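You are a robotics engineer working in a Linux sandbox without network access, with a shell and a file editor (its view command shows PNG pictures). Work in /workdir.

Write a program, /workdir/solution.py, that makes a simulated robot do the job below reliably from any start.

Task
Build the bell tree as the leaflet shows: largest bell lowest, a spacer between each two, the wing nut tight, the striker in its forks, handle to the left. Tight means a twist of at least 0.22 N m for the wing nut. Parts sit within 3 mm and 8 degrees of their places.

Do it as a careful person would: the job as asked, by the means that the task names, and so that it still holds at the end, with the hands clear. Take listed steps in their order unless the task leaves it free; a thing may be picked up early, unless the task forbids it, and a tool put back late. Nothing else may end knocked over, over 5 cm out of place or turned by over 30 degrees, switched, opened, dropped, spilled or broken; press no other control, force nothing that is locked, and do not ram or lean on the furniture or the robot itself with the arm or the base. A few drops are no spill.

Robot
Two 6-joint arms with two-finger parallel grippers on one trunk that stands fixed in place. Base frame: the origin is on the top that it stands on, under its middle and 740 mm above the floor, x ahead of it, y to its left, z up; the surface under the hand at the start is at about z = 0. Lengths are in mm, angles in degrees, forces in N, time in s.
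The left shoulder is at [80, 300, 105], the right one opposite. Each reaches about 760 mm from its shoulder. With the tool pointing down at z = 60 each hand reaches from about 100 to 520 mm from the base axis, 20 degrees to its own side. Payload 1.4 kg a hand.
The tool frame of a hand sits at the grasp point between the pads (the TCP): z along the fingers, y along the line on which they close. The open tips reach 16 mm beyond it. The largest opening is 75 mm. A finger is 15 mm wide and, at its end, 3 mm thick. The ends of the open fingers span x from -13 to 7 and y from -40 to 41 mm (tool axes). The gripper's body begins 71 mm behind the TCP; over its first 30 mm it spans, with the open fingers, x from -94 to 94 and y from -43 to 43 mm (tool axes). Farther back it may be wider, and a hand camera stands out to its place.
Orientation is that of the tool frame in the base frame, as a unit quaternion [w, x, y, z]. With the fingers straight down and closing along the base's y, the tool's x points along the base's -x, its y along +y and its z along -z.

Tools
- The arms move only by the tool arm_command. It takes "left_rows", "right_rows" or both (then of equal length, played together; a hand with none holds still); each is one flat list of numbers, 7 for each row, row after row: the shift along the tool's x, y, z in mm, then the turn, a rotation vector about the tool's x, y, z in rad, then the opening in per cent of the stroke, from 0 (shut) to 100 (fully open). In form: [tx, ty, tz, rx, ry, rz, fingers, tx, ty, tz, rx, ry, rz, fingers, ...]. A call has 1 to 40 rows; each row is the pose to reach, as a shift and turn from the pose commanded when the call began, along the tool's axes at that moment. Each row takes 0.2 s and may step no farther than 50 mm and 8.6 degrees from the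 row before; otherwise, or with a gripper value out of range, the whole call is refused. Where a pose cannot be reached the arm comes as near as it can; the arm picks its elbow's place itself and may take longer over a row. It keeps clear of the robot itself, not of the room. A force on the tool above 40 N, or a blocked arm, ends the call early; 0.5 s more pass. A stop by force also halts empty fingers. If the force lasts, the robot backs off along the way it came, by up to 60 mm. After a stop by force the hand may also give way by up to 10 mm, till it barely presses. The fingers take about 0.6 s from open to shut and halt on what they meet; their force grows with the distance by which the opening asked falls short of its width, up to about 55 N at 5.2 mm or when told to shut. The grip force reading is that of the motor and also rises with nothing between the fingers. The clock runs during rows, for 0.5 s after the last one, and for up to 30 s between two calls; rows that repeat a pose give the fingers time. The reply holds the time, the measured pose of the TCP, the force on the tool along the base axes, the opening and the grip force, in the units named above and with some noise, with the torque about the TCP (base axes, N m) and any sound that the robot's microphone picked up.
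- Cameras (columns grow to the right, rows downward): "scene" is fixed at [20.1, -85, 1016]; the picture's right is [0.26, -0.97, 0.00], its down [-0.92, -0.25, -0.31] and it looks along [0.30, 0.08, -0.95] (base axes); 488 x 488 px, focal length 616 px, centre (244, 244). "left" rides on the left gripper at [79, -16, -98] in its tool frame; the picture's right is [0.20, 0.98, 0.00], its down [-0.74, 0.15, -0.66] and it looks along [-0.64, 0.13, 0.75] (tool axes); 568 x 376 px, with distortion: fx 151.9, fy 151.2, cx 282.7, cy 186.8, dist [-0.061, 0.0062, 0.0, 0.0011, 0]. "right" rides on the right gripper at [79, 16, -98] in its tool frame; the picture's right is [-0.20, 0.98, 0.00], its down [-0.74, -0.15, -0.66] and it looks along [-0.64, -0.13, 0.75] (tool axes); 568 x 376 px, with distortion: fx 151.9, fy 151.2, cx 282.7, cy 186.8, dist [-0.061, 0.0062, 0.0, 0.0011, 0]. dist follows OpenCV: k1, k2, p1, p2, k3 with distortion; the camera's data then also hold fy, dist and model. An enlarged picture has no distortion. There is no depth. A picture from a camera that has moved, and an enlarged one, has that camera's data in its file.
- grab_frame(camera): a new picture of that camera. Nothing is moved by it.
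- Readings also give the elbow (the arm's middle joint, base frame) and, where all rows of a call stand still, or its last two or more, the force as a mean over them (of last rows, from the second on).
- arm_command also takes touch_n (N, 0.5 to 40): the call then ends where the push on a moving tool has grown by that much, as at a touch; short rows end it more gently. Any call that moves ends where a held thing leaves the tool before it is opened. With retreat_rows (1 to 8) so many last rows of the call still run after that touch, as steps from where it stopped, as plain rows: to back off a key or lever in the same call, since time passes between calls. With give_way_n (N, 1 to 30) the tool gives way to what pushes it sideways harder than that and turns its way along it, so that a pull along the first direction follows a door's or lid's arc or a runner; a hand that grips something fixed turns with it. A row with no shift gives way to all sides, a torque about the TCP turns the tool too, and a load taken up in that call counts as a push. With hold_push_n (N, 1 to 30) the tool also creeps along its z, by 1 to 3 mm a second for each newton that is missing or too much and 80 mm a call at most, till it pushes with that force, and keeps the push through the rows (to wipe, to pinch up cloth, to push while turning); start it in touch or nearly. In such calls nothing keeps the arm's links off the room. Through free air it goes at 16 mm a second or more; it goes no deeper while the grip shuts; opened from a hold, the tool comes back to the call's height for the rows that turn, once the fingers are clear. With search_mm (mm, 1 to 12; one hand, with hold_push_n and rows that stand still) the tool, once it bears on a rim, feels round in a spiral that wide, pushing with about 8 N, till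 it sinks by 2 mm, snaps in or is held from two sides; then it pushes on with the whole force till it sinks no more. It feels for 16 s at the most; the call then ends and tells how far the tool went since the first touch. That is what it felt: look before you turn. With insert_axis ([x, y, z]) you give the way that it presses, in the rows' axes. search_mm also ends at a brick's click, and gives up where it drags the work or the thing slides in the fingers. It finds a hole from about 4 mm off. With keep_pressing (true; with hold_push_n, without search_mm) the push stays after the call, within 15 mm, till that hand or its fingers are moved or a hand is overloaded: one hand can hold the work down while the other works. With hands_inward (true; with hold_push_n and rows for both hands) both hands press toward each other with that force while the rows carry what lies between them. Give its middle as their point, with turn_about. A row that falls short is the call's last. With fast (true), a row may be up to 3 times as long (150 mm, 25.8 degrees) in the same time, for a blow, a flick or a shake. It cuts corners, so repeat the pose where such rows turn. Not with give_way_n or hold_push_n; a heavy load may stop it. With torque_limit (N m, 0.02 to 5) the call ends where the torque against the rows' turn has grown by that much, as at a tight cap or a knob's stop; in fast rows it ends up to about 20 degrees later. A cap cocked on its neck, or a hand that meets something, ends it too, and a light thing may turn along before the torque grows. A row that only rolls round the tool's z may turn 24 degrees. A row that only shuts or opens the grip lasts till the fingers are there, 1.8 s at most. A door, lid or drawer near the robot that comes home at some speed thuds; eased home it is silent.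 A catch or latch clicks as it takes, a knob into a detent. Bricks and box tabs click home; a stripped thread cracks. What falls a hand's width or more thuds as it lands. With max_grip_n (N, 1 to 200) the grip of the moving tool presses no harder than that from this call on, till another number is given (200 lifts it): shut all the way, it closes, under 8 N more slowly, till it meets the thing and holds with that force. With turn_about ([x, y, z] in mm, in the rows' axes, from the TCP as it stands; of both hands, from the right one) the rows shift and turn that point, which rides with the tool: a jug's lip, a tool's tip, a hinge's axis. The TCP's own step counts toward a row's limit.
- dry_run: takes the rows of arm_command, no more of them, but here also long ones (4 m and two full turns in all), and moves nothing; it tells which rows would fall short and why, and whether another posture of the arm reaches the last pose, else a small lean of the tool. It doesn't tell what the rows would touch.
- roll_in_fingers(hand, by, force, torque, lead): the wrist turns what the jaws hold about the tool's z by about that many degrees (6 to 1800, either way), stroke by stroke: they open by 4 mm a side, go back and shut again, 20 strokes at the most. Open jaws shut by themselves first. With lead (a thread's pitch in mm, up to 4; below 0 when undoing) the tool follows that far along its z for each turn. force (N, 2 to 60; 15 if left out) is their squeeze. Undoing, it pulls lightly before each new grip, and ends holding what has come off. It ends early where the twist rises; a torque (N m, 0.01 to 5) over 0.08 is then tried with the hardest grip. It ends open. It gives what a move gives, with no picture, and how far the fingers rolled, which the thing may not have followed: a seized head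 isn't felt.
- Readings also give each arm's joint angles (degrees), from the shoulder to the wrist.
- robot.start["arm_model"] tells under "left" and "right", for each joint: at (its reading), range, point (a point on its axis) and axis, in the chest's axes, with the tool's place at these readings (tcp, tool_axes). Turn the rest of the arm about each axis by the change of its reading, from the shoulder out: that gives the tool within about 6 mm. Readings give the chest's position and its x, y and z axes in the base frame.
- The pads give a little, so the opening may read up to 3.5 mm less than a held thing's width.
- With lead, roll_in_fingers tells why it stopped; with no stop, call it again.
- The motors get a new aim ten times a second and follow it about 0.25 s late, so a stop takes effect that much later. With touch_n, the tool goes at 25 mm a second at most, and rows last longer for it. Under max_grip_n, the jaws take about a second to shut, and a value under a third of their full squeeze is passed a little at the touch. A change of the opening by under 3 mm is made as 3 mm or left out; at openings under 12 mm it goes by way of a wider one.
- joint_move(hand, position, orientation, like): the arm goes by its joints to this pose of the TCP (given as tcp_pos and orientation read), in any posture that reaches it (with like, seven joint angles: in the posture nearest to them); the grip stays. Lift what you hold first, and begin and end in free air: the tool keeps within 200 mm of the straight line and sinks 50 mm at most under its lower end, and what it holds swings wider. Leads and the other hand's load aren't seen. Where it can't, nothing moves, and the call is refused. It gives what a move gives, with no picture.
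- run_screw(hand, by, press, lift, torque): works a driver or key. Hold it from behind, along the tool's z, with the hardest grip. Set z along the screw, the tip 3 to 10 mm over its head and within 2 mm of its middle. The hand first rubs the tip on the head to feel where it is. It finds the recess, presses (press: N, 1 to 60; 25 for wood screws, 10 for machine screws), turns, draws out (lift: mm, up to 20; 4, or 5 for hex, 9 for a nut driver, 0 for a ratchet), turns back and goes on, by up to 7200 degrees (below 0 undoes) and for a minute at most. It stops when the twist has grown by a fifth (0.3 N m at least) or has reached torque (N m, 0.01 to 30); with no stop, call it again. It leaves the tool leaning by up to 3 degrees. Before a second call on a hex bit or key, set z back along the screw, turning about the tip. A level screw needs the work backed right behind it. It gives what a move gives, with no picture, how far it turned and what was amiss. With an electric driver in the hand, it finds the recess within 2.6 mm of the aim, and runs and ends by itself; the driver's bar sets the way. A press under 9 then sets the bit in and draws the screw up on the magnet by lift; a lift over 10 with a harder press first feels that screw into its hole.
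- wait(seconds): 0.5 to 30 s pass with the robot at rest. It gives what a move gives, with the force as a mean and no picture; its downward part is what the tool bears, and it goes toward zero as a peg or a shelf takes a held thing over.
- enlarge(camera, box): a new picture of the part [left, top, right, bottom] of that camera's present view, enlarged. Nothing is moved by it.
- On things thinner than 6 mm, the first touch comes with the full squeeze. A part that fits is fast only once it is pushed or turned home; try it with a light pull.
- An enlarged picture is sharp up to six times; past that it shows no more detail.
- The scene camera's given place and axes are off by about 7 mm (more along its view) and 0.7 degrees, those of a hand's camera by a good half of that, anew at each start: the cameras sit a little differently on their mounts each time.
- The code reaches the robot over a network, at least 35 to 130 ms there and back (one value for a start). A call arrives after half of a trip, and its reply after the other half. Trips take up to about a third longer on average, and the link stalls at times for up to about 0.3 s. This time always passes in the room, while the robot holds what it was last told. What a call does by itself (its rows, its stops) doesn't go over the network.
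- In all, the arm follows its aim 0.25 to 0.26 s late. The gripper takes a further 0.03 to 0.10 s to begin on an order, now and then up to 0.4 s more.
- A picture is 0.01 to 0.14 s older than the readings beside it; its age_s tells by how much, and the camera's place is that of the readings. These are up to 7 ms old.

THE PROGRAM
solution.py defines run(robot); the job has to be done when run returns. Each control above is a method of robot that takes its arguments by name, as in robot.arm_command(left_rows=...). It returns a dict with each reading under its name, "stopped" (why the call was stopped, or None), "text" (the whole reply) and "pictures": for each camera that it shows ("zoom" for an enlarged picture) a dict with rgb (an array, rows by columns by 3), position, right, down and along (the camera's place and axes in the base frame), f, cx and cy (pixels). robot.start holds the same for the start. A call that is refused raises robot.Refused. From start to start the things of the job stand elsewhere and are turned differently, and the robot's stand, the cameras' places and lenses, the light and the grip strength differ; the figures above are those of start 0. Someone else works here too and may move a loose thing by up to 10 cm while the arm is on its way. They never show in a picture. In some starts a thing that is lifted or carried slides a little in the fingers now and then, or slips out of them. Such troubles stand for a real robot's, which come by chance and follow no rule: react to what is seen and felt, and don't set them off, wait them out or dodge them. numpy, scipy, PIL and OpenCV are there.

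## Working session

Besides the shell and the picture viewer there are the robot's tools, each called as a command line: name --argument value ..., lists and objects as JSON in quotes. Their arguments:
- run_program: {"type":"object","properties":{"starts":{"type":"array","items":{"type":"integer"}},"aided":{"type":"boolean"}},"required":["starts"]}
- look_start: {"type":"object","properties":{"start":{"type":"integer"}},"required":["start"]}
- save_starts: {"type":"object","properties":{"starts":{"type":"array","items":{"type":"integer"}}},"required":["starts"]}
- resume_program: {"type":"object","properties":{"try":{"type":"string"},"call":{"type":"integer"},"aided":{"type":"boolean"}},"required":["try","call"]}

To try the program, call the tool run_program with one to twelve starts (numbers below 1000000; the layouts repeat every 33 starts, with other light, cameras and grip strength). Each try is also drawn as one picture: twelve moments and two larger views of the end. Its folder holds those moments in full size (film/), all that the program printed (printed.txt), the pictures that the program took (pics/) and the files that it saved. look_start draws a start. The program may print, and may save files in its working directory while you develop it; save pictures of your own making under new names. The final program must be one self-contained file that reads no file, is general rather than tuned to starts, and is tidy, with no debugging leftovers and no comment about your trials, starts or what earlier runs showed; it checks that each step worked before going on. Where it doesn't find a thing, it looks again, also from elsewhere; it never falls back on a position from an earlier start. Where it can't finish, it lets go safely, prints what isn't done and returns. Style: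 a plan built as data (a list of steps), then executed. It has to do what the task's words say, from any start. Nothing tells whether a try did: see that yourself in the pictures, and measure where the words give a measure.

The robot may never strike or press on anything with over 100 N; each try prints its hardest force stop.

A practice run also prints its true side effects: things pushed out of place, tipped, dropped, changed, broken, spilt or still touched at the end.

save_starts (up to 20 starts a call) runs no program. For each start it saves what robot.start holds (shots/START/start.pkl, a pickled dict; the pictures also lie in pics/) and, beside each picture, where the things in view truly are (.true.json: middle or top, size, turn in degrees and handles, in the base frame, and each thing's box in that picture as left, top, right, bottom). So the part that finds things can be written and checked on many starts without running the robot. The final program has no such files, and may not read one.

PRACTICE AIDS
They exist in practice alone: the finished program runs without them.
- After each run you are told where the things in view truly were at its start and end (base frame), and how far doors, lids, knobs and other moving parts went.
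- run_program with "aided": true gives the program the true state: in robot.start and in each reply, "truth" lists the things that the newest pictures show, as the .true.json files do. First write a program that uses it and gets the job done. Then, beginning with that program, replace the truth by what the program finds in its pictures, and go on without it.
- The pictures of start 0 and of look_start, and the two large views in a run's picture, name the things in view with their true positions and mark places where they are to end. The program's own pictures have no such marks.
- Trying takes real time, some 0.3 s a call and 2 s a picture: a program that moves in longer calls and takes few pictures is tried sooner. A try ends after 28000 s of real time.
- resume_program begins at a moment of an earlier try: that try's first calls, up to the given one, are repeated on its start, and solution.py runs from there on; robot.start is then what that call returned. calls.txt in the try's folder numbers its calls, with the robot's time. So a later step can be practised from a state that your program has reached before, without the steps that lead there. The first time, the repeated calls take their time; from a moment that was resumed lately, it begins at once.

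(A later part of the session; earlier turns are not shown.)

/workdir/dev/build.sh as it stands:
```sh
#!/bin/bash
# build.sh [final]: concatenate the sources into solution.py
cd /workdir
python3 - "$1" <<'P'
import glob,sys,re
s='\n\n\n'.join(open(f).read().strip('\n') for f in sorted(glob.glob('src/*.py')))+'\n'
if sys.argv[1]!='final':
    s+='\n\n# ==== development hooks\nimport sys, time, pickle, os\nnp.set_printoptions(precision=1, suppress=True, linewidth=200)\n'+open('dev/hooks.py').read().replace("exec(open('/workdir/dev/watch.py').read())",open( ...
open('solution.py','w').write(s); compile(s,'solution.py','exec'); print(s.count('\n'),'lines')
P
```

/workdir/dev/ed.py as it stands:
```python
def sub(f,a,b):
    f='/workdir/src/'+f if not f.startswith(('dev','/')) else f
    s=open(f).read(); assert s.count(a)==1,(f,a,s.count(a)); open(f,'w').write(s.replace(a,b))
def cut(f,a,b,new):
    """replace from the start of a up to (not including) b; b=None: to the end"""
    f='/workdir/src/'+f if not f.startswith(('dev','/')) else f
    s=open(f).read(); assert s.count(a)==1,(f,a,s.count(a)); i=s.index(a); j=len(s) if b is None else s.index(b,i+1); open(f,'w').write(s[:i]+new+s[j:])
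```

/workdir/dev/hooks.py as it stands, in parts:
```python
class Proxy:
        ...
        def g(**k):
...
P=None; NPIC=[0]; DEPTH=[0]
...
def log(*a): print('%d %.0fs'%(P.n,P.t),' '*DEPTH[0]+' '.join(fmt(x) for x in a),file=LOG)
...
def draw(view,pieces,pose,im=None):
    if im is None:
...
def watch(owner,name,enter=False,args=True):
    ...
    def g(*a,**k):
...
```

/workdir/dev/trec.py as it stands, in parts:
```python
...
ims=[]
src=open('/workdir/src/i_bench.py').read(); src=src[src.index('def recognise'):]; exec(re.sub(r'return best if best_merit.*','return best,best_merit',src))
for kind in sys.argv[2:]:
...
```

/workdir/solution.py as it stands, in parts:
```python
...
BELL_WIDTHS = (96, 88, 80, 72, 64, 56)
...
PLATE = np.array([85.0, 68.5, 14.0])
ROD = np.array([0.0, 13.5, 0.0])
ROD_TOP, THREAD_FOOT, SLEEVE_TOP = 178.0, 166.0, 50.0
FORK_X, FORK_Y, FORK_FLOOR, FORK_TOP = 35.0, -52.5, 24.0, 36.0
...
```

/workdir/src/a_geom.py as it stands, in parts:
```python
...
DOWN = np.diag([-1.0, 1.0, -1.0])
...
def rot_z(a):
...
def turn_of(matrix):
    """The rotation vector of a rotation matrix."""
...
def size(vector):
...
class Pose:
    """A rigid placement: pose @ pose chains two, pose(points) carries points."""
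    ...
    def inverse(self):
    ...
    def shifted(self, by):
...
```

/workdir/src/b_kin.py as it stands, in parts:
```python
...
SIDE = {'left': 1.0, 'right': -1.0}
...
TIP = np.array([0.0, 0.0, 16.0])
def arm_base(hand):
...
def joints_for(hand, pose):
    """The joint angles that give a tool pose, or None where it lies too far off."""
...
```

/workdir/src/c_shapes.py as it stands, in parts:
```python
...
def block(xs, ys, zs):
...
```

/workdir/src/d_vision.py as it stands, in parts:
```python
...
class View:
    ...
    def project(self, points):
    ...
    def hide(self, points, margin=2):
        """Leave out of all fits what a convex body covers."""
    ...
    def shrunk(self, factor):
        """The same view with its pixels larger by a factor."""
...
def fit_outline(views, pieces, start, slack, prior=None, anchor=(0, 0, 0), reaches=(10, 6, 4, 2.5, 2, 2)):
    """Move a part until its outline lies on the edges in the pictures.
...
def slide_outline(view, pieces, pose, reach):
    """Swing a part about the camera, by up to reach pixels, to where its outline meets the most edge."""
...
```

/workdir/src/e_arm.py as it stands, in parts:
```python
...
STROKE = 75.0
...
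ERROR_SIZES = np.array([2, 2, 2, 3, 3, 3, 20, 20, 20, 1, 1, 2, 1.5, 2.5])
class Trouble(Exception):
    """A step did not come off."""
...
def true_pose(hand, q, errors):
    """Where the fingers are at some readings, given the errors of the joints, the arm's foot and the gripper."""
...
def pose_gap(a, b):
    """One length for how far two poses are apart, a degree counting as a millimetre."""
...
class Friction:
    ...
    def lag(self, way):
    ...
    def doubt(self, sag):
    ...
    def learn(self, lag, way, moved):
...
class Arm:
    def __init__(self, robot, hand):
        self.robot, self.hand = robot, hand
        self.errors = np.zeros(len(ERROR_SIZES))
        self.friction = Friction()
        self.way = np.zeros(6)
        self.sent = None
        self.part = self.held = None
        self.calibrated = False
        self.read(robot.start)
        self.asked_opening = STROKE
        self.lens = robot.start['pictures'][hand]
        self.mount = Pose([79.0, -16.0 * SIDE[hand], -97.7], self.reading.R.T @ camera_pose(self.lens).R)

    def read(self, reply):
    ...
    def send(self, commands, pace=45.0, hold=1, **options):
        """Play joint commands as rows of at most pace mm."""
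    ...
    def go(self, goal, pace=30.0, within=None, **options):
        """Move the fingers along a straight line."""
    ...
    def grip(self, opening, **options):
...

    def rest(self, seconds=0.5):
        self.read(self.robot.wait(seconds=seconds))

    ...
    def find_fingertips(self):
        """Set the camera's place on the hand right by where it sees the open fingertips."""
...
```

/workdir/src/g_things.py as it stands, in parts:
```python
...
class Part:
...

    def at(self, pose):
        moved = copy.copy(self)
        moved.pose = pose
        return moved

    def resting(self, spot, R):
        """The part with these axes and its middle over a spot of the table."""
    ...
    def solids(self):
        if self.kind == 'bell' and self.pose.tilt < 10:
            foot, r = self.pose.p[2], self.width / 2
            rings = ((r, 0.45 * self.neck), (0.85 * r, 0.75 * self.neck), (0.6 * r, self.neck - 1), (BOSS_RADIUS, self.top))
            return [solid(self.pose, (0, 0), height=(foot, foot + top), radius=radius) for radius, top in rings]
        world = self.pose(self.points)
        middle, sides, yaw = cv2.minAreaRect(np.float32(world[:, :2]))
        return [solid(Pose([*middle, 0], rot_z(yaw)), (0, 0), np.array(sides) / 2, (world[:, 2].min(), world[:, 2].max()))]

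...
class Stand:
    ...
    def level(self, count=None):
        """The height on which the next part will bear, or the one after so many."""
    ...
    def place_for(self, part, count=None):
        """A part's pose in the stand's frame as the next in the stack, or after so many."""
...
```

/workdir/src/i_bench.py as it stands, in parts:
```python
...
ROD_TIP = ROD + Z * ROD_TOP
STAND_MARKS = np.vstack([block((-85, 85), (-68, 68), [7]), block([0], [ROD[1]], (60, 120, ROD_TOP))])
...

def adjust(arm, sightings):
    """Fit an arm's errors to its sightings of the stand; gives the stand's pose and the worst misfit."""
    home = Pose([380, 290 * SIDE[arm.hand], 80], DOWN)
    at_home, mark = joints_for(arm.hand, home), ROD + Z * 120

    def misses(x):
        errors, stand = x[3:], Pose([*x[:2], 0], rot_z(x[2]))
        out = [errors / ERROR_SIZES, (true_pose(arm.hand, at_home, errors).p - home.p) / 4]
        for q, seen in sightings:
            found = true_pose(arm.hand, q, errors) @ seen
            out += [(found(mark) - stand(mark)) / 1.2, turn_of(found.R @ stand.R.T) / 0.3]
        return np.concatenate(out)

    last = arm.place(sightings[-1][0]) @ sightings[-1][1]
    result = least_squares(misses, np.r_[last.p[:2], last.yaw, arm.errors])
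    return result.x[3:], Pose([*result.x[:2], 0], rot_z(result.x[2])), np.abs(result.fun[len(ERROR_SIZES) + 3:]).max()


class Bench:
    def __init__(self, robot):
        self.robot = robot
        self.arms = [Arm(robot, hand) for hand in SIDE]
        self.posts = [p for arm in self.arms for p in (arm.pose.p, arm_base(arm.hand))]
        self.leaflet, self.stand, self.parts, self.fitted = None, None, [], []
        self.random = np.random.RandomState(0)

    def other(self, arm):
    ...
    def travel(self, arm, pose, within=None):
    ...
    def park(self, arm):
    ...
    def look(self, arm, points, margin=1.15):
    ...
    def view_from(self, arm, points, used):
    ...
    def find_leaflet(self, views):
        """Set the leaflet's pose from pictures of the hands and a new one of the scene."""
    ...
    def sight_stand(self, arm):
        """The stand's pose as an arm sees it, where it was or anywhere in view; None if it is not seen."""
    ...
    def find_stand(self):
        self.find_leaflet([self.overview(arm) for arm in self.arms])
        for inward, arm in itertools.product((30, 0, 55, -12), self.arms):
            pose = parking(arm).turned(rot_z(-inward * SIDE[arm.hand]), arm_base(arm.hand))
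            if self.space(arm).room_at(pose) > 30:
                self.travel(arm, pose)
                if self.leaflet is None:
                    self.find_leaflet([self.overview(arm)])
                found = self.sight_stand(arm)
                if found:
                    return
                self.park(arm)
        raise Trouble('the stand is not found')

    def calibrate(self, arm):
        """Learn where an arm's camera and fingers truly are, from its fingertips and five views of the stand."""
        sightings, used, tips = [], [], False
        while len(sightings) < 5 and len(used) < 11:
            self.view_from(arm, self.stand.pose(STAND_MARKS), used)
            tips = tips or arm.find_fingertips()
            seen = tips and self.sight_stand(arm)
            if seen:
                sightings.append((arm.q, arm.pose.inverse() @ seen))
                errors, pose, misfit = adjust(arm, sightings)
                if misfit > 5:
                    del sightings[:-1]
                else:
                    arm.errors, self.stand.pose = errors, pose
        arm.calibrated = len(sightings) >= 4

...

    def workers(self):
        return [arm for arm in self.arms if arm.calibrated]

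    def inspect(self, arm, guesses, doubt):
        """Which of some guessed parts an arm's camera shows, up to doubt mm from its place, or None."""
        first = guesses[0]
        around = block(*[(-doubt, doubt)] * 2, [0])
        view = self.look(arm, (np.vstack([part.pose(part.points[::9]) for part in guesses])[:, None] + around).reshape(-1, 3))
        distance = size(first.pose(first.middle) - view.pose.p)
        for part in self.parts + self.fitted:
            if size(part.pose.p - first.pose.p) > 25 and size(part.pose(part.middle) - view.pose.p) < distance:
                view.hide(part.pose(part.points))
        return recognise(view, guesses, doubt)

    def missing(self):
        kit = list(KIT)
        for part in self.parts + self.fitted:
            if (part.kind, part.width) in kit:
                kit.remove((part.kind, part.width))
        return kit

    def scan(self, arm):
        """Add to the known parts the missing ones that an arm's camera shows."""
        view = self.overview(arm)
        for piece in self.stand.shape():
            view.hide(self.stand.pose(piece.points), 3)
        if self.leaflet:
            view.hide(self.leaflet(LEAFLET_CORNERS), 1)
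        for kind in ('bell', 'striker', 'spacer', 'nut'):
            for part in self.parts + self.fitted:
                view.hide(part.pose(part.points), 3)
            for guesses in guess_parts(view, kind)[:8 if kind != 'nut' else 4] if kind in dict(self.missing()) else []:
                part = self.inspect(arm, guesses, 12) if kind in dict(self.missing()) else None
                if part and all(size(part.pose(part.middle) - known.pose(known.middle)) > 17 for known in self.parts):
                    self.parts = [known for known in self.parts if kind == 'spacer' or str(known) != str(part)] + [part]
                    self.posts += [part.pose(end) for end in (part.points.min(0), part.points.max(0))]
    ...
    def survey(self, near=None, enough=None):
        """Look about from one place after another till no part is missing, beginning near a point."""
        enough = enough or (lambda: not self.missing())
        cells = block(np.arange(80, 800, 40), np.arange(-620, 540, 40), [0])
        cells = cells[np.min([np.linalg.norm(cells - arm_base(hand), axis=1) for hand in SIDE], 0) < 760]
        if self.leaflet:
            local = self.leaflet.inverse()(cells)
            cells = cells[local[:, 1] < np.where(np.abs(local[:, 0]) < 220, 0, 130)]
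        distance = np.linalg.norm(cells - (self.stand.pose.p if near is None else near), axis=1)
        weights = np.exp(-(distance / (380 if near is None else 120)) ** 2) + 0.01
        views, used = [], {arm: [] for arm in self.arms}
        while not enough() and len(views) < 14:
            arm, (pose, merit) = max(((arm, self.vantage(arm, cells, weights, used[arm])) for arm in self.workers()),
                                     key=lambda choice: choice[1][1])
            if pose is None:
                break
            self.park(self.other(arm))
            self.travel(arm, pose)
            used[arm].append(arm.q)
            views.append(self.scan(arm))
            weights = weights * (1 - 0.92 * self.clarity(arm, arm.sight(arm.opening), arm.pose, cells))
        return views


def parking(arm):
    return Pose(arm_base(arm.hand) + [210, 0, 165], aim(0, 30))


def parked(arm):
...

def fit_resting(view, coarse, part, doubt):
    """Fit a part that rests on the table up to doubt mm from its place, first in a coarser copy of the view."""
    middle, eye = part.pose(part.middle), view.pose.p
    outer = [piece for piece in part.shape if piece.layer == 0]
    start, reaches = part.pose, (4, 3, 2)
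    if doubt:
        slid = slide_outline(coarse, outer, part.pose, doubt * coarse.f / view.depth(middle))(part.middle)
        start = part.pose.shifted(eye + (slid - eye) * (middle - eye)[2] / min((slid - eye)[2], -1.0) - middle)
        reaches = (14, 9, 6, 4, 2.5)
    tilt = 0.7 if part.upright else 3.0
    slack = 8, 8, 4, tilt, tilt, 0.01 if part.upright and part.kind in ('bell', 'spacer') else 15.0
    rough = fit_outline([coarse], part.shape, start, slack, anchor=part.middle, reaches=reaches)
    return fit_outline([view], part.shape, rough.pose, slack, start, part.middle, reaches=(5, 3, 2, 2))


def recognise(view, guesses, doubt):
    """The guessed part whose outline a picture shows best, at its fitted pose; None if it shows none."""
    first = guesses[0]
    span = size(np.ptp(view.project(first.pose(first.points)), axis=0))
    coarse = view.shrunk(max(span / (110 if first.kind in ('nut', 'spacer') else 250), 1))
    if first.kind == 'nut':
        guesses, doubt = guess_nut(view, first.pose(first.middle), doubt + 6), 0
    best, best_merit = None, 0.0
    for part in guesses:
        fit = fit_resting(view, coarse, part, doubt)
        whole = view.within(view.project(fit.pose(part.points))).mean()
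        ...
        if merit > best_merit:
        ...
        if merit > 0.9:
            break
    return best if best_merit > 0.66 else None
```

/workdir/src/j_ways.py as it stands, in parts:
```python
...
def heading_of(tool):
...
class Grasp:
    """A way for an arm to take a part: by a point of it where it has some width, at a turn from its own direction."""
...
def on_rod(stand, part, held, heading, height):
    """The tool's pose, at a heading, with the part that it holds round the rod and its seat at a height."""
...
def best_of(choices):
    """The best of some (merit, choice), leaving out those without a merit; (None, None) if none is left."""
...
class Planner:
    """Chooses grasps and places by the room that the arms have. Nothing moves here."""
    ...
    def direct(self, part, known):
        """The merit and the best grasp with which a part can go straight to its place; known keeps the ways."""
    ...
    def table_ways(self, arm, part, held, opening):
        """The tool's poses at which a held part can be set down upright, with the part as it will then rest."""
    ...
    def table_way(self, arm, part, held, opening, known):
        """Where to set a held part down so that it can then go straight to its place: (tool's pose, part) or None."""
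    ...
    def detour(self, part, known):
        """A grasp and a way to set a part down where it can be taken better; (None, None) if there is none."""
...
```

View /workdir/start0/pics/000_scene.png

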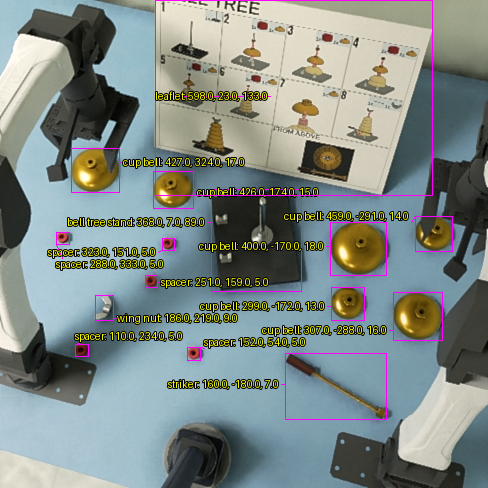

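```bash
cd /workdir && cat dev/tplan.out; head -c 600 runs/022_start0/calls.txt; echo; tail -3 runs/022_start0/calls.txt | cut -c1-200; ls runs/022_start0 | head -30; python3 -c "
import json; d=json.load(open('shots/0/pics/000_scene.true.json')); print(d['things'][1]); print(d.keys())"
```

```text
0 96:r50 spa:l40d6 88:l35 spa:l30 80:r35 spa:l30 72:l35 spa:l30 64:r35 spa:FAIL 56:r35 nut[l34>150,0]:l45a100 turn:r50/120 str:r20x-76r-10 21s
1 96:r50 spa:l40d6 88:l35 spa:l30 80:r35 spa:l30 72:l30 spa:r30 64:r50 spa[l0>300,-90]:r30 56:r30 nut[l-40>329,-119]:r45a100 turn:r45/108 str:r20x-76r0 29s
2 96:r50 spa:l40d6 88:l35 spa:r40 80:r40 spa:l30 72:l35 spa:l30 64:r35 spa:l30 56:l30 nut:l35a60 turn:l50/112 str[l5>150,-30]:l5x62r10 24s
3 96:r50 spa:r40d6 88:r35 spa:r30 80:r50 spa:r15 72:r30 spa? 64:r50 spa? 56:r30 nut:r45a100 turn:r45/112 str:r5x62r0 16s
4 96:r50 spa:r40d6 88:r35 spa:r30 80:r50 spa:r30 72:r30 spa:r30 64:r55 spa? 56:r50 nut[l42>240,-29]:r45a100 turn:r45/112 str[r35>450,-420]:r5x62r0 19s
5 96:r50 spa:r40d6 88:r35 spa:r30 80:r50 spa:r30 72:r30 spa:r30 64[drag80]:r50 spa:r30 56:r45 nut:r45a100 turn:r50/120 str:r35x-76r0 22s
6 96:r50 spa:l40d6 88:l35 spa:l30 80:r35 spa:r40 72:l30 spa:l30 64:r30 spa:l30 56:r30 nut:l45a100 turn:l50/120 str:l35x-58r0 26s
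7 96:r50 spa:r40d6 88:l50 spa:r25 80:r50 spa? 72:l50 spa? 64:r50 spa? 56:r30 nut:r35a80 turn:r45/112 str[r5>390,-360]:r20x-76r0 18s
8 96:r50 spa:r40d6 88:l45 spa:r30 80:r50 spa:r30 72:l45 spa:l45 64:r50 spa? 56:r30 nut:r45a100 turn:r45/112 str[r5>390,-330]:r20x-76r0 22s
9 96:r50 spa:l40d6 88:l35 spa:l30 80:r35 spa:l30 72:l35 spa:r45 64:r35 spa:l30 56:r35 nut:l45a100 turn:l50/120 str:l35x-76r0 21s
10 96:r50 spa:r40d6 88:r50 spa:r30 80:r50 spa:r30 72:r35 spa:r30 64:r50 spa? 56:r35 nut:r40a80 turn:r50/104 str:r5x62r0 21s
11 96:r50 spa:l40d6 88:l35 spa:l30 80:r30 spa:l30 72:l30 spa:l30 64:r30 spa:l30 56:r30 nut:l45a100 turn:l50/120 str:l35x-76r0 24s
12 96:r50 spa:l40d6 88:l35 spa:l30 80:r35 spa:l30 72:l35 spa:l30 64:r30 spa[l-30>120,60]:l30 56:r30 nut:l45a100 turn:l50/120 str:r20x-76r0 27s
1 0.8 s joint_move
2 3.2 s arm_command
3 5.0 s arm_command
4 6.2 s arm_command
5 7.0 s joint_move
6 8.9 s arm_command
7 10.7 s arm_command
8 11.9 s arm_command
9 12.0 s enlarge
10 12.1 s enlarge
11 12.2 s enlarge
12 14.8 s arm_command
13 14.9 s enlarge
14 15.3 s enlarge
15 18.5 s arm_command
16 18.6 s enlarge
17 18.7 s enlarge
18 19.0 s enlarge
19 19.2 s enlarge
20 19.6 s enlarge
21 23.7 s arm_command
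22 23.8 s enlarge
23 28.6 s arm_command
24 28.7 s enlarge
25 34.6 s arm_command
26 34.7 s enlarge
27 37.8 s arm_command
28 37.9 s enlarge
29 41.9 s arm_command
30 45.1 s arm_command
31 45.2 s enl
63 82.8 s enlarge
64 83.1 s enlarge
65 83.3 s enlarge
calls.txt
d0014_001_fit_stand.jpg
d0016_002_find_fingertips.jpg
d0017_003_fit_stand.jpg
d0018_004_fit_stand.jpg
d0020_005_fit_stand.jpg
d0022_006_fit_stand.jpg
d0024_007_fit_stand.jpg
d0026_008_fit_stand.jpg
d0028_009_fit_stand.jpg
d0031_010_find_fingertips.jpg
d0033_011_find_fingertips.jpg
d0034_012_fit_stand.jpg
d0036_013_fit_stand.jpg
d0038_014_fit_stand.jpg
d0040_015_fit_stand.jpg
d0042_016_fit_stand.jpg
d0046_017_inspect.jpg
d0047_018_inspect.jpg
d0048_019_inspect.jpg
d0049_020_inspect.jpg
d0050_021_inspect.jpg
d0051_022_inspect.jpg
d0052_023_inspect.jpg
d0053_024_inspect.jpg
d0054_025_inspect.jpg
d0055_026_inspect.jpg
d0059_027_inspect.jpg
d0060_028_inspect.jpg
d0063_029_inspect.jpg
{'name': 'cup bell', 'centre': [400.0, -170.0, 18.0], 'size': [96.0, 96.0, 35.0], 'yaw': -91.0, 'tilt': 0, 'foot_top_z': [0.0, 35.0], 'box': [330, 222, 386, 275]}
dict_keys(['time_s', 'things'])
```

```bash
cd /workdir && cat > /tmp/e1.py <<'E'
from ed import *
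sub('e_arm.py',"        self.part = self.held = None\n","        self.part = self.held = self.grasp = None\n")
sub('e_arm.py',"""    def rest(self, seconds=0.5):""","""    def relax(self):
        \"\"\"Stop pressing on what the hand touches.\"\"\"
        self.way = np.zeros(6)
        self.send([self.q - self.friction.lag(self.way)])

    def twist(self):
        \"\"\"The torque with which something resists a clockwise turn of the hand, seen from above.\"\"\"
        return self.reply[self.hand + '_moment'][2]

    def holds(self):
        return self.grasp.width / 2 - 1 < self.opening < self.grasp.width + 4

    def load(self):
        return self.part.at(self.pose @ self.held)

    def rest(self, seconds=0.5):""")
cut('i_bench.py',"def adjust(arm, sightings):","class Bench:",'''def adjust(sightings):
    """Fit the arms' errors to their sightings (arm, readings, pose from the tool) of the stand.

    Gives the errors by arm, the stand's pose and the worst misfit.
    """
    arms, mark = list(dict.fromkeys(arm for arm, _, _ in sightings)), ROD + Z * 120
    homes = {arm: Pose([380, 290 * SIDE[arm.hand], 80], DOWN) for arm in arms}

    def unpack(x):
        return dict(zip(arms, np.split(x[3:], len(arms)))), Pose([*x[:2], 0], rot_z(x[2]))

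    def misses(x):
        (errors, stand), out = unpack(x), []
        for arm, q, seen in sightings:
            found = true_pose(arm.hand, q, errors[arm]) @ seen
            out += [(found(mark) - stand(mark)) / 1.2, turn_of(found.R @ stand.R.T) / 0.3]
        for arm, home in homes.items():
            at_home = true_pose(arm.hand, joints_for(arm.hand, home), errors[arm])
            out += [errors[arm] / ERROR_SIZES, (at_home.p - home.p) / 4]
        return np.concatenate(out)

    arm, q, seen = sightings[-1]
    last = arm.place(q) @ seen
    result = least_squares(misses, np.concatenate([last.p[:2], [last.yaw], *(arm.errors for arm in arms)]))
    return *unpack(result.x), np.abs(result.fun[:6 * len(sightings)]).max()


''')
cut('i_bench.py',"    def calibrate(self, arm):","    def workers(self):",'''    def learn(self, sightings):
        """Take on the arms' errors and the stand's pose from some sightings, if these agree."""
        errors, pose, misfit = adjust(sightings)
        if misfit < 5:
            self.stand.pose = pose
            for arm in errors:
                arm.errors = errors[arm]
        return misfit < 5

    def calibrate(self, arm):
        """Learn where an arm's camera and fingers truly are, from its fingertips and five views of the stand."""
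        sightings, used, tips = [], [], False
        while len(sightings) < 5 and len(used) < 11:
            self.view_from(arm, self.stand.pose(STAND_MARKS), used)
            tips = tips or arm.find_fingertips()
            seen = tips and self.sight_stand(arm)
            if seen:
                sightings.append((arm, arm.q, arm.pose.inverse() @ seen))
                sightings = sightings if self.learn(sightings) else sightings[-1:]
        arm.calibrated = len(sightings) >= 4
        return sightings * arm.calibrated

    def calibrate_arms(self):
        sightings, places = [], []
        for arm in sorted(self.arms, key=lambda arm: -size(arm_base(arm.hand) - self.stand.pose.p)):
            with contextlib.suppress(Trouble):
                sightings += self.calibrate(arm)
                places += [self.stand.pose] * arm.calibrated
        if not places:
            raise Trouble('neither camera shows the stand well enough')
        if len(places) == 2 and pose_gap(*places) < 22:
            self.learn(sightings)

''')
sub('i_bench.py',"""        return recognise(view, guesses, doubt)
""","""        return recognise(view, guesses, doubt)

    def sight_held(self, arm):
        \"\"\"Set a held part's pose in the hand by a picture; tells whether the picture shows it.\"\"\"
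        view = self.look(arm, arm.load().world(), 1.3)
        view.pose = arm.mount
        fit = refit(view, arm.part.at(arm.held), (2.5, 0.5, 2.5, 1.5, 5, 1.5), arm.grasp.point)
        if fit.support > 0.6:
            arm.held = fit.pose
        return fit.support > 0.6

    def sight_near(self, arm, points):
        \"\"\"The stand's pose as an arm sees it from near by, with a close look at some points of it; or None.\"\"\"
        pose, shape = self.stand.pose, self.stand.shape()
        views = [self.look(arm, pose(STAND_MARKS), 1.2), self.look(arm, pose(points), 1.4)]
        for view in views if arm.part else []:
            hide_part(view, arm.load(), 3)
        slack, anchor = (6, 6, 6, 0.7, 0.7, 0.7), ROD + 90 * Z
        start = slide_outline(views[0], shape, pose, 12 * views[0].f / size(pose(anchor) - views[0].pose.p))
        rough = fit_outline(views[:1], shape, Pose(start(anchor) - pose.R @ anchor, pose.R), slack, pose, anchor, (9, 6, 4, 3))
        fit = fit_outline(views, shape, rough.pose, slack, pose, anchor, (8, 5, 3, 2, 2))
        return fit.pose if fit.support > 0.6 and fit.count > 50 else None
""")
cut('i_bench.py',"def fit_resting(view","def recognise(",'''def hide_part(view, part, margin=2):
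    for piece in part.shape:
        view.hide(part.pose(piece.points), margin)


def coarse_copy(view, part):
    span = size(np.ptp(view.project(part.world()), axis=0))
    return view.shrunk(max(span / (110 if part.kind in ('nut', 'spacer') else 250), 1))


def refit(view, part, slack, anchor):
    """Fit a part that is known to be near its pose."""
    rough = fit_outline([coarse_copy(view, part)], part.shape, part.pose, slack, anchor=anchor, reaches=(12, 8, 5, 3, 2.5))
    return fit_outline([view], part.shape, rough.pose, slack, part.pose, anchor, reaches=(5, 3, 2, 2))


def fit_resting(view, coarse, part, doubt):
    """Fit a part that rests on the table up to doubt mm from its place, first in a coarser copy of the view."""
    middle, eye = part.pose(part.middle), view.pose.p
    outer = [piece for piece in part.shape if piece.layer == 0]
    start, reaches = part.pose, (4, 3, 2)
    if doubt:
        slid = slide_outline(coarse, outer, part.pose, doubt * coarse.f / view.depth(middle))(part.middle)
        start = part.pose.shifted(eye + (slid - eye) * (middle - eye)[2] / min((slid - eye)[2], -1.0) - middle)
        reaches = (14, 9, 6, 4, 2.5)
    rough = fit_outline([coarse], part.shape, start, resting_slack(part), anchor=part.middle, reaches=reaches)
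    return fit_outline([view], part.shape, rough.pose, resting_slack(part), start, part.middle, reaches=(5, 3, 2, 2))


def resting_slack(part):
    tilt = 0.7 if part.upright else 3.0
    return 8, 8, 4, tilt, tilt, 0.01 if part.upright and part.kind in ('bell', 'spacer') else 15.0


''')
sub('i_bench.py',"""    span = size(np.ptp(view.project(first.pose(first.points)), axis=0))
    coarse = view.shrunk(max(span / (110 if first.kind in ('nut', 'spacer') else 250), 1))
""","""    coarse = coarse_copy(view, first)
""")
sub('i_bench.py',"""    return best if best_merit > 0.66 else None""","""    if best_merit < 0.66:
        return None
    return best.at(best.pose @ Pose(R=rot_z(180))) if best.kind == 'nut' and best.pose.R[:, 0] @ first.pose.R[:, 0] < 0 else best""")
sub('g_things.py',"""    def at(self, pose):""","""    def world(self):
        return self.pose(self.points)

    def at(self, pose):""")
sub('g_things.py',"        world = self.pose(self.points)\n","        world = self.world()\n")
E
PYTHONPATH=dev python3 /tmp/e1.py && cat > src/k_job.py <<'E'
# ---------------------------------------------------------------- handling the parts

FEELS = [(0, 0), (2.8, 0), (-2.8, 0), (5.5, 0), (-5.5, 0), (1.4, 2.5), (-1.4, -2.5), (-1.4, 2.5), (1.4, -2.5)]
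ROD_END = block((-15, 15), (-15, 15), (-45, 25)) + ROD_TIP
FORKS = block((-95, 80), (FORK_Y - 12, FORK_Y + 12), (PLATE[2], FORK_TOP))
TIGHT = 0.38


class Job:
    def __init__(self, robot):
        self.bench = Bench(robot)
        self.planner = Planner(self.bench)
        self.last_seen = None

    def holder(self):
        return next((arm for arm in self.bench.arms if arm.part), None)

    def loose(self, kind, width):
        return [part for part in self.bench.parts if (part.kind, part.width) == (kind, width)]

    def move(self, arm, goal, **options):
        if not arm.go(goal, **options):
            raise Trouble(f'the {arm.hand} hand was stopped')

    def release(self, arm, opening):
        part = arm.load()
        arm.part = None
        arm.grip(opening)
        arm.friction.doubt(0.5)
        return part

    def fetch(self, kind, width):
        """Get a part into a hand so that it can go to its place; gives the arm and the way."""
        for _ in range(12):
            arm = self.holder()
            if arm is None:
                self.pick(kind, width)
                continue
            way = self.planner.way(arm, arm.part, arm.held, arm.grasp.opening)[1]
            if way is not None:
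                return arm, way
            self.put_down(arm)
        raise Trouble(f'no hand gets a good hold of the {kind}')

    def pick(self, kind, width):
        """Take a part of some kind, or do what has to be done before that."""
        if not self.loose(kind, width):
            self.bench.survey(self.last_seen, lambda: self.loose(kind, width))
        parts, known = self.loose(kind, width), {}
        if not parts:
            raise Trouble(f'the {kind} is not found')
        ways = [(part, *self.planner.direct(part, known)) for part in parts]
        choice = best_of((merit, (part, grasp)) for part, merit, grasp in ways)[1]
        detours = ((part, self.planner.detour(part, known)[0]) for part in parts)
        choice = choice or next((pair for pair in detours if pair[1]), None)
        if choice:
            self.take(*choice)
        else:
            self.drag(parts[0])

    def confirm(self, arm, part):
        """Look at a loose part from near by; tells whether it is about where it was thought to be."""
        seen = self.bench.inspect(arm, [part], 16)
        if seen is None:
            self.bench.parts.remove(part)
            self.last_seen = part.pose.p
            return False
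        before, part.pose = part.pose, seen.pose
        return size(seen.pose(part.middle) - before(part.middle)) < 14 and size(turn_of(seen.pose.R @ before.R.T)) < 12

    def take(self, part, grasp):
        bench, arm = self.bench, grasp.arm
        bench.park(bench.other(arm))
        arm.asked_opening = grasp.opening
        bench.travel(arm, grasp.pose(part).shifted(HOVER * Z), within=3)
        if not self.confirm(arm, part):
            return
        self.planner.failures.append(grasp.pose(part))
        self.move(arm, grasp.pose(part).shifted(HOVER / 2 * Z))
        self.move(arm, grasp.pose(part).shifted(5 * Z), within=1.5)
        fit = refit(bench.look(arm, part.world(), 1.4), part, resting_slack(part), grasp.point)
        if fit.support > 0.65 and size(fit.pose(grasp.point) - part.pose(grasp.point)) < 6:
            part.pose = fit.pose
        self.move(arm, grasp.pose(part), within=1.0, free=False)
        arm.grasp, before = grasp, arm.pose
        arm.grip(0)
        if not arm.holds():
            raise Trouble(f'the fingers missed the {part}')
        held = before.inverse() @ part.pose
        across = (held.R @ (Y if part.kind == 'striker' else X if part.upright else Z))
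        arm.part, arm.held = part, held.shifted(-held(grasp.point)[1] * Y)
        bench.parts.remove(part)
        arm.friction.doubt(0.5)
        self.move(arm, arm.pose.shifted(HOVER * Z))
        if not arm.holds():
            raise Trouble(f'the {part} slipped')
        bench.sight_held(arm)
        self.planner.failures.pop()

    def bear_down(self, arm, pose):
        """Lower the hand to a pose, and a little below, till it bears on something."""
        for depth in (6, 12, 18, 24):
            self.move(arm, pose.shifted(-depth * Z), pace=8, free=False)
            if arm.pose(TIP)[2] - pose(TIP)[2] + depth > 4:
                break

    def put_down(self, arm):
        bench, part = self.bench, arm.part
        way = self.planner.table_way(arm, part, arm.held, arm.grasp.opening, {})
        way = way or next(self.planner.table_ways(arm, part, arm.held, arm.grasp.opening), None)
        if way is None:
            raise Trouble(f'there is no place to set the {part} down')
        tool, lying = way
        bench.travel(arm, tool.shifted(HOVER * Z))
        self.move(arm, tool.shifted(12 * Z), within=2)
        self.bear_down(arm, tool)
        arm.relax()
        part = self.release(arm, arm.grasp.opening)
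        part.pose = part.resting(part.pose(part.middle), lying.pose.R).pose
        bench.parts.append(part)
        self.move(arm, tool.shifted(HOVER * Z))
        self.confirm(arm, part)

    def drag(self, part):
        raise Trouble(f'no hand can get at the {part}')

    def find_again(self, arm):
        """Look for the stand from farther off."""
        used = []
        for _ in range(4):
            self.bench.view_from(arm, self.bench.stand.pose(STAND_MARKS), used)
            if self.bench.sight_stand(arm):
                return
        raise Trouble('the stand is not found')

    def approach(self, arm, hover, points):
        """Bring the hand to a pose that depends on the stand's, and give the stand's pose as seen from there."""
        bench = self.bench
        bench.park(bench.other(arm))
        bench.travel(arm, hover(bench.stand.pose), within=3)
        if arm.part:
            bench.sight_held(arm)
        seen = bench.sight_near(arm, points)
        if seen is None:
            self.find_again(arm)
            raise Trouble('the stand was not where it had been')
        return seen

    def enter(self, arm, heading, depth, sunk):
        """Set the held part on the rod's tip, so that it sinks by some mm when led down to a depth.

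        Gives the stand's pose as the arm then feels it.
        """
        part = arm.part
        seen = self.approach(arm, lambda stand: on_rod(stand, part, arm.held, heading, ROD_TOP + part.seat + 22), ROD_END)
        for along, across in FEELS:
            stand = seen.shifted(rot_z(heading) @ [along, across, 0])
            self.move(arm, on_rod(stand, part, arm.held, heading, ROD_TOP + 4), within=0.9)
            self.move(arm, on_rod(stand, part, arm.held, heading, ROD_TOP - depth), pace=4, free=False)
            seat = seen.inverse()(arm.load().pose(part.seat * Z))
            if seat[2] < ROD_TOP - sunk:
                return seen @ Pose((seat - ROD) * [1, 1, 0])
        raise Trouble(f'the {part} does not go on the rod')

    def back_off(self, arm):
        self.move(arm, arm.pose @ Pose(-HOVER * Z))

    def stack(self, kind, width):
        arm, (heading, drop) = self.fetch(kind, width)
        stand, part = self.bench.stand, arm.part
        felt = self.enter(arm, heading, 11, 6)
        self.move(arm, on_rod(felt, part, arm.held, heading, stand.level() + drop), pace=10, free=False)
        self.release(arm, arm.grasp.opening - 3)
        self.back_off(arm)
        stand.stack.append(part)
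        self.bench.fitted.append(part)
        self.check_stack(arm)

    def check_stack(self, arm):
        bench, stand = self.bench, self.bench.stand
        part = stand.stack[-1]
        place = stand.place_for(part, -1)
        seen = bench.sight_near(arm, place(part.points))
        if seen:
            fit = refit(bench.look(arm, seen(place(part.points)), 1.3), part.at(seen @ place), (1, 1, 3, 1, 1, 0.01), part.middle)
            return seen.inverse()(fit.pose.p) - place.p

    def recover(self):
        """After a step has failed: note a lost part, and lead the hands into the clear."""
        for arm in self.bench.arms:
            arm.rest()
            if arm.part and not arm.holds():
                self.last_seen = self.release(arm, arm.grasp.opening).pose.p * [1, 1, 0]
            if self.bench.stand is None:
                continue
            at_rod = size((arm.pose(TIP) - self.bench.stand.pose(ROD))[:2]) < 30
            if arm.part:
                rise = (ROD_TOP + 22 if at_rod else HOVER) - arm.load().world()[:, 2].min()
                arm.go(arm.pose.shifted(max(rise, 0) * Z), pace=15, free=False)
                continue
            arm.grip(max(arm.asked_opening, min(arm.opening + 15, STROKE)))
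            if at_rod and arm.pose.p[2] < ROD_TOP + 45:
                arm.go(arm.pose @ Pose(-HOVER * Z))
            elif arm.pose.p[2] < 60:
                arm.go(arm.pose.shifted(HOVER * Z))
E
sed -i '/across = (held.R/d' src/k_job.py
cat > src/z_run.py <<'E'
# ---------------------------------------------------------------- the plan

Step = collections.namedtuple('Step', 'words action arguments', defaults=[()])
ATTEMPTS = 6


def make_plan(job):
    bench = job.bench
    plan = [Step('raise the hands', bench.raise_hands),
            Step('find the stand', bench.find_stand),
            Step('learn where the hands truly are', bench.calibrate_arms),
            Step('find the parts', bench.find_parts)]
    for width in BELL_WIDTHS:
        plan.append(Step(f'put the {width} mm bell on the rod', job.stack, ('bell', width)))
        if width != BELL_WIDTHS[-1]:
            plan.append(Step(f'put a spacer on the {width} mm bell', job.stack, ('spacer', 0)))
    return plan


def carry_out(job, step, troubles):
    """Try a step till it has worked; gives None, or what stood in its way the last time."""
    for _ in range(ATTEMPTS):
        try:
            step.action(*step.arguments)
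            return None
        except troubles as trouble:
            reason = str(trouble)
        with contextlib.suppress(*troubles):
            job.recover()
    return reason


def run(robot):
    job, troubles = Job(robot), (Trouble, robot.Refused)
    plan = make_plan(job)
    for number, step in enumerate(plan):
        reason = carry_out(job, step, troubles)
        if reason:
            print(f'Stopped: {reason}. Not done: ' + '; '.join(left.words for left in plan[number:]) + '.')
            return
    print('The bell tree is built.')
E
sed -i '1i import collections' src/a_geom.py
cat >> /tmp/e2.py <<'E'
from ed import *
sub('i_bench.py',"""        return views


def parking""","""        return views

    def find_parts(self):
        self.find_leaflet(self.survey())


def parking""")
E
PYTHONPATH=dev python3 /tmp/e2.py
cat > dev/watch.py <<'E'
for n in ('fit_stand','inspect','sight_held'): watch(Bench,n,args=False)
for n in ('calibrate','find_stand','scan'): watch(Bench,n,True)
watch(Bench,'sight_near',args=False)
watch(Arm,'find_fingertips'); watch(None,'guess_leaflet',args=False); watch(None,'guess_stand')
for n in ('take','put_down','drag','enter','find_again','recover','check_stack','start_nut','tighten_nut','lay_striker'): watch(Job,n,True)
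for n in ('confirm','stroke','sight_nut'): watch(Job,n)
watch(Planner,'way',args=False)
Grasp.__str__=lambda g:'%s lean %d turned %d at %s'%(g.arm.hand,g.lean,g.turned,g.point)
_survey=Bench.survey
def survey(s,*a,**k):
    r=_survey(s,*a,**k); log('SURVEY',len(r),'missing',s.missing(),'stand',s.stand.pose)
    for i,v in enumerate(r): cv2.imwrite('d%04d_over%d.jpg'%(P.n,i),draw(v,[],Pose()))
    return r
Bench.survey=survey
def pv(v): return dict(rgb=v.rgb.astype(np.uint8),p=v.pose.p,R=v.pose.R,f=v.f,c=v.centre,hidden=v.hidden)
def pp(p): return (p.kind,p.width,p.pose.p,p.pose.R)
_recognise=recognise
def recognise(view,guesses,reach):
    r=_recognise(view,guesses,reach)
    pickle.dump(dict(view=pv(view),guesses=[pp(g) for g in guesses],reach=reach,out=r and pp(r)),open('rec%04d.pkl'%P.n,'wb')); return r
_refit=refit
def refit(view,part,slack,anchor):
    f=_refit(view,part,slack,anchor); log('refit',part.kind,'moved',f.pose(anchor)-part.pose(anchor),'turn',turn_of(f.pose.R@part.pose.R.T),'%.2f/%d'%(f.support,f.count))
    pickle.dump(dict(view=pv(view),part=pp(part),slack=slack,anchor=anchor),open('refit%04d.pkl'%P.n,'wb')); return f
_near=Bench.sight_near
def near(s,arm,points):
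    r=_near(s,arm,points)
    if r: log(' rod tip off',r(ROD_TIP)-s.stand.pose(ROD_TIP),turn_of(r.R@s.stand.pose.R.T))
    return r
Bench.sight_near=near
_move=Job.move
def move(s,arm,goal,**k):
    _move(s,arm,goal,**k); log('move z%.0f'%goal(TIP)[2],'off',rot_z(-heading_of(goal))@(arm.pose(TIP)-goal(TIP)),'%.1f deg'%size(turn_of(arm.pose.R@goal.R.T)),'op',arm.opening)
Job.move=move
_enter=Job.enter
def enter(s,arm,heading,*a):
    seen=[]; ap=s.approach; n=P.n
    s.approach=lambda *a:(seen.append(ap(*a)),seen[-1])[1]
    try: r=_enter(s,arm,heading,*a)
    finally: del s.approach
    log('ENTERED',arm.part,arm,'h%.0f lean %d'%(heading,arm.grasp.lean),'felt-seen',rot_z(-heading)@(r(ROD_TIP)-seen[0](ROD_TIP)),'calls',P.n-n); return r
Job.enter=enter
class Pk(pickle.Pickler):
    def persistent_id(s,o):
        if o is P: return 'P'
        if isinstance(o,type) and globals().get(o.__name__) is o: return o.__name__
class Un(pickle.Unpickler):
    def persistent_load(s,i): return globals()[i]
_carry=carry_out
def carry_out(job,step,troubles):
    if SKIP:
        if step.words!=SKIP[0]: return None
        SKIP.clear()
    log('STEP',step.words)
    with open('snap%04d.pkl'%P.n,'wb') as f: Pk(f).dump((step.words,P.n,job))
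    r=_carry(job,step,troubles)
    if r: log('GAVE UP',r)
    return r
SKIP=[]
_Job=Job
def new_job(robot):
    if 'scene' in robot.start.get('pictures',{}): return _Job(robot)
    path=open('/workdir/dev/resume.txt').read().strip()
    words,P.n,job=Un(open(path,'rb')).load(); SKIP.append(words)
    k=int(path.split('start')[1].split('/')[0])%33
    robot.start=pickle.load(open(f'/workdir/shots/{k}/start.pkl','rb'))
    return job
E
python3 - <<'E'
s=open('/workdir/dev/build.sh').read()
s=s.replace("    s+='\\n\\n# ====","    s=s.replace('= Job(robot)','= new_job(robot)')\n    s+='\\n\\n# ====")
open('/workdir/dev/build.sh','w').write(s)
E
dev/build.sh; cat dev/tplan.out | tail -20
```

```text
2164 lines
0 96:r50 spa:l40d6 88:l35 spa:l30 80:r35 spa:l30 72:l35 spa:l30 64:r35 spa:FAIL 56:r35 nut[l34>150,0]:l45a100 turn:r50/120 str:r20x-76r-10 21s
1 96:r50 spa:l40d6 88:l35 spa:l30 80:r35 spa:l30 72:l30 spa:r30 64:r50 spa[l0>300,-90]:r30 56:r30 nut[l-40>329,-119]:r45a100 turn:r45/108 str:r20x-76r0 29s
2 96:r50 spa:l40d6 88:l35 spa:r40 80:r40 spa:l30 72:l35 spa:l30 64:r35 spa:l30 56:l30 nut:l35a60 turn:l50/112 str[l5>150,-30]:l5x62r10 24s
3 96:r50 spa:r40d6 88:r35 spa:r30 80:r50 spa:r15 72:r30 spa? 64:r50 spa? 56:r30 nut:r45a100 turn:r45/112 str:r5x62r0 16s
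4 96:r50 spa:r40d6 88:r35 spa:r30 80:r50 spa:r30 72:r30 spa:r30 64:r55 spa? 56:r50 nut[l42>240,-29]:r45a100 turn:r45/112 str[r35>450,-420]:r5x62r0 19s
5 96:r50 spa:r40d6 88:r35 spa:r30 80:r50 spa:r30 72:r30 spa:r30 64[drag80]:r50 spa:r30 56:r45 nut:r45a100 turn:r50/120 str:r35x-76r0 22s
6 96:r50 spa:l40d6 88:l35 spa:l30 80:r35 spa:r40 72:l30 spa:l30 64:r30 spa:l30 56:r30 nut:l45a100 turn:l50/120 str:l35x-58r0 26s
7 96:r50 spa:r40d6 88:l50 spa:r25 80:r50 spa? 72:l50 spa? 64:r50 spa? 56:r30 nut:r35a80 turn:r45/112 str[r5>390,-360]:r20x-76r0 18s
8 96:r50 spa:r40d6 88:l45 spa:r30 80:r50 spa:r30 72:l45 spa:l45 64:r50 spa? 56:r30 nut:r45a100 turn:r45/112 str[r5>390,-330]:r20x-76r0 22s
9 96:r50 spa:l40d6 88:l35 spa:l30 80:r35 spa:l30 72:l35 spa:r45 64:r35 spa:l30 56:r35 nut:l45a100 turn:l50/120 str:l35x-76r0 21s
10 96:r50 spa:r40d6 88:r50 spa:r30 80:r50 spa:r30 72:r35 spa:r30 64:r50 spa? 56:r35 nut:r40a80 turn:r50/104 str:r5x62r0 21s
11 96:r50 spa:l40d6 88:l35 spa:l30 80:r30 spa:l30 72:l30 spa:l30 64:r30 spa:l30 56:r30 nut:l45a100 turn:l50/120 str:l35x-76r0 24s
12 96:r50 spa:l40d6 88:l35 spa:l30 80:r35 spa:l30 72:l35 spa:l30 64:r30 spa[l-30>120,60]:l30 56:r30 nut:l45a100 turn:l50/120 str:r20x-76r0 27s
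13 96:r50 spa:l40d6 88:l35 spa:l30 80:r35 spa:l30 72:l30 spa:l30 64:r35 spa:FAIL 56:r35 nut[l0>360,180]:l45a100 turn:l50/120 str:l35x-76r0 24s
14 96:r50 spa:r40d6 88:l45 spa:r30 80:r50 spa:r30 72:l45 spa:r35 64:r50 spa:r30 56:r30 nut:r35a80 turn:r50/120 str:r35x-58r0 22s
15 96:r50 spa:r40d6 88:l50 spa:r30 80:r50 spa:r30 72:l50 spa:r30 64:r50 spa:r30 56:r30 nut[l15>239,-29]:r30a60 turn:r45/112 str:r5x62r0 23s
16 96:r50 spa:l40d6 88:l35 spa:l30 80:r35 spa:l30 72:l35 spa:r45 64:r35 spa[l-15>210,0]:l30 56:r35 nut:l45a100 turn:l50/120 str:l35x-76r0 23s
17 96:r50 spa:l40d6 88:l35 spa:l30 80:r35 spa:l30 72:l30 spa:l25 64:r30 spa:l30 56:r30 nut:r45a100 turn:l50/120 str:r5x62r0 23s
```

run_program --starts '[6]'

```text
start 6: the program ran to its end; ended at 736 s after 572 calls; force stops 0; side effects: bt bell5 is still touched; picture: runs/023_start6/film.png
truly, at the start (base frame, mm): bell tree stand middle [286.0, -2.0, 89.0], turned -17.0 degrees; cup bell middle [442.0, -178.0, 18.0], turned -105.0 degrees; spacer middle [190.0, 137.0, 5.0], turned -89.0 degrees; cup bell middle [485.0, 315.0, 17.0], turned -79.0 degrees; spacer middle [185.0, 199.0, 5.0], turned -88.0 degrees; cup bell middle [322.0, -288.0, 16.0], turned -90.0 degrees; spacer middle [113.0, 193.0, 5.0], turned -78.0 degrees; cup bell middle [406.0, 147.0, 15.0], turned -99.0 degrees; spacer middle [254.0, 157.0, 5.0], turned -90.0 degrees; cup bell middle [450.0, -329.0, 14.0], turned -128.0 degrees; spacer middle [316.0, 237.0, 5.0], turned 20.0 degrees; cup bell middle [317.0, -152.0, 13.0], turned -64.0 degrees; striker middle [133.0, -115.0, 7.0], turned -92.0 degrees; wing nut middle [327.0, 170.0, 11.0], turned -97.0 degrees; leaflet middle [615.0, -48.0, 133.0], turned -91.0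 degrees
truly, at the end (base frame, mm): bell tree stand middle [286.0, -2.0, 89.0], turned -17.0 degrees; cup bell middle [289.0, 11.0, 44.0], turned -177.0 degrees; spacer middle [290.0, 12.0, 129.0], turned -173.0 degrees; cup bell middle [289.0, 11.0, 65.0], turned -150.0 degrees; cup bell middle [290.0, 11.0, 87.0], turned -16.0 degrees; spacer middle [113.0, 193.0, 5.0], turned -78.0 degrees; cup bell middle [290.0, 11.0, 109.0], turned -161.0 degrees; cup bell middle [137.0, -62.0, 104.0], turned -28.0 degrees; spacer middle [290.0, 11.0, 66.0], turned -69.0 degrees; cup bell middle [317.0, -152.0, 13.0], turned -64.0 degrees; striker middle [133.0, -115.0, 7.0], turned -92.0 degrees; wing nut middle [327.0, 170.0, 11.0], turned -97.0 degrees
Stopped: the stand was not where it had been. Not done: put the 64 mm bell on the rod; put a spacer on the 64 mm bell; put the 56 mm bell on the rod.
```

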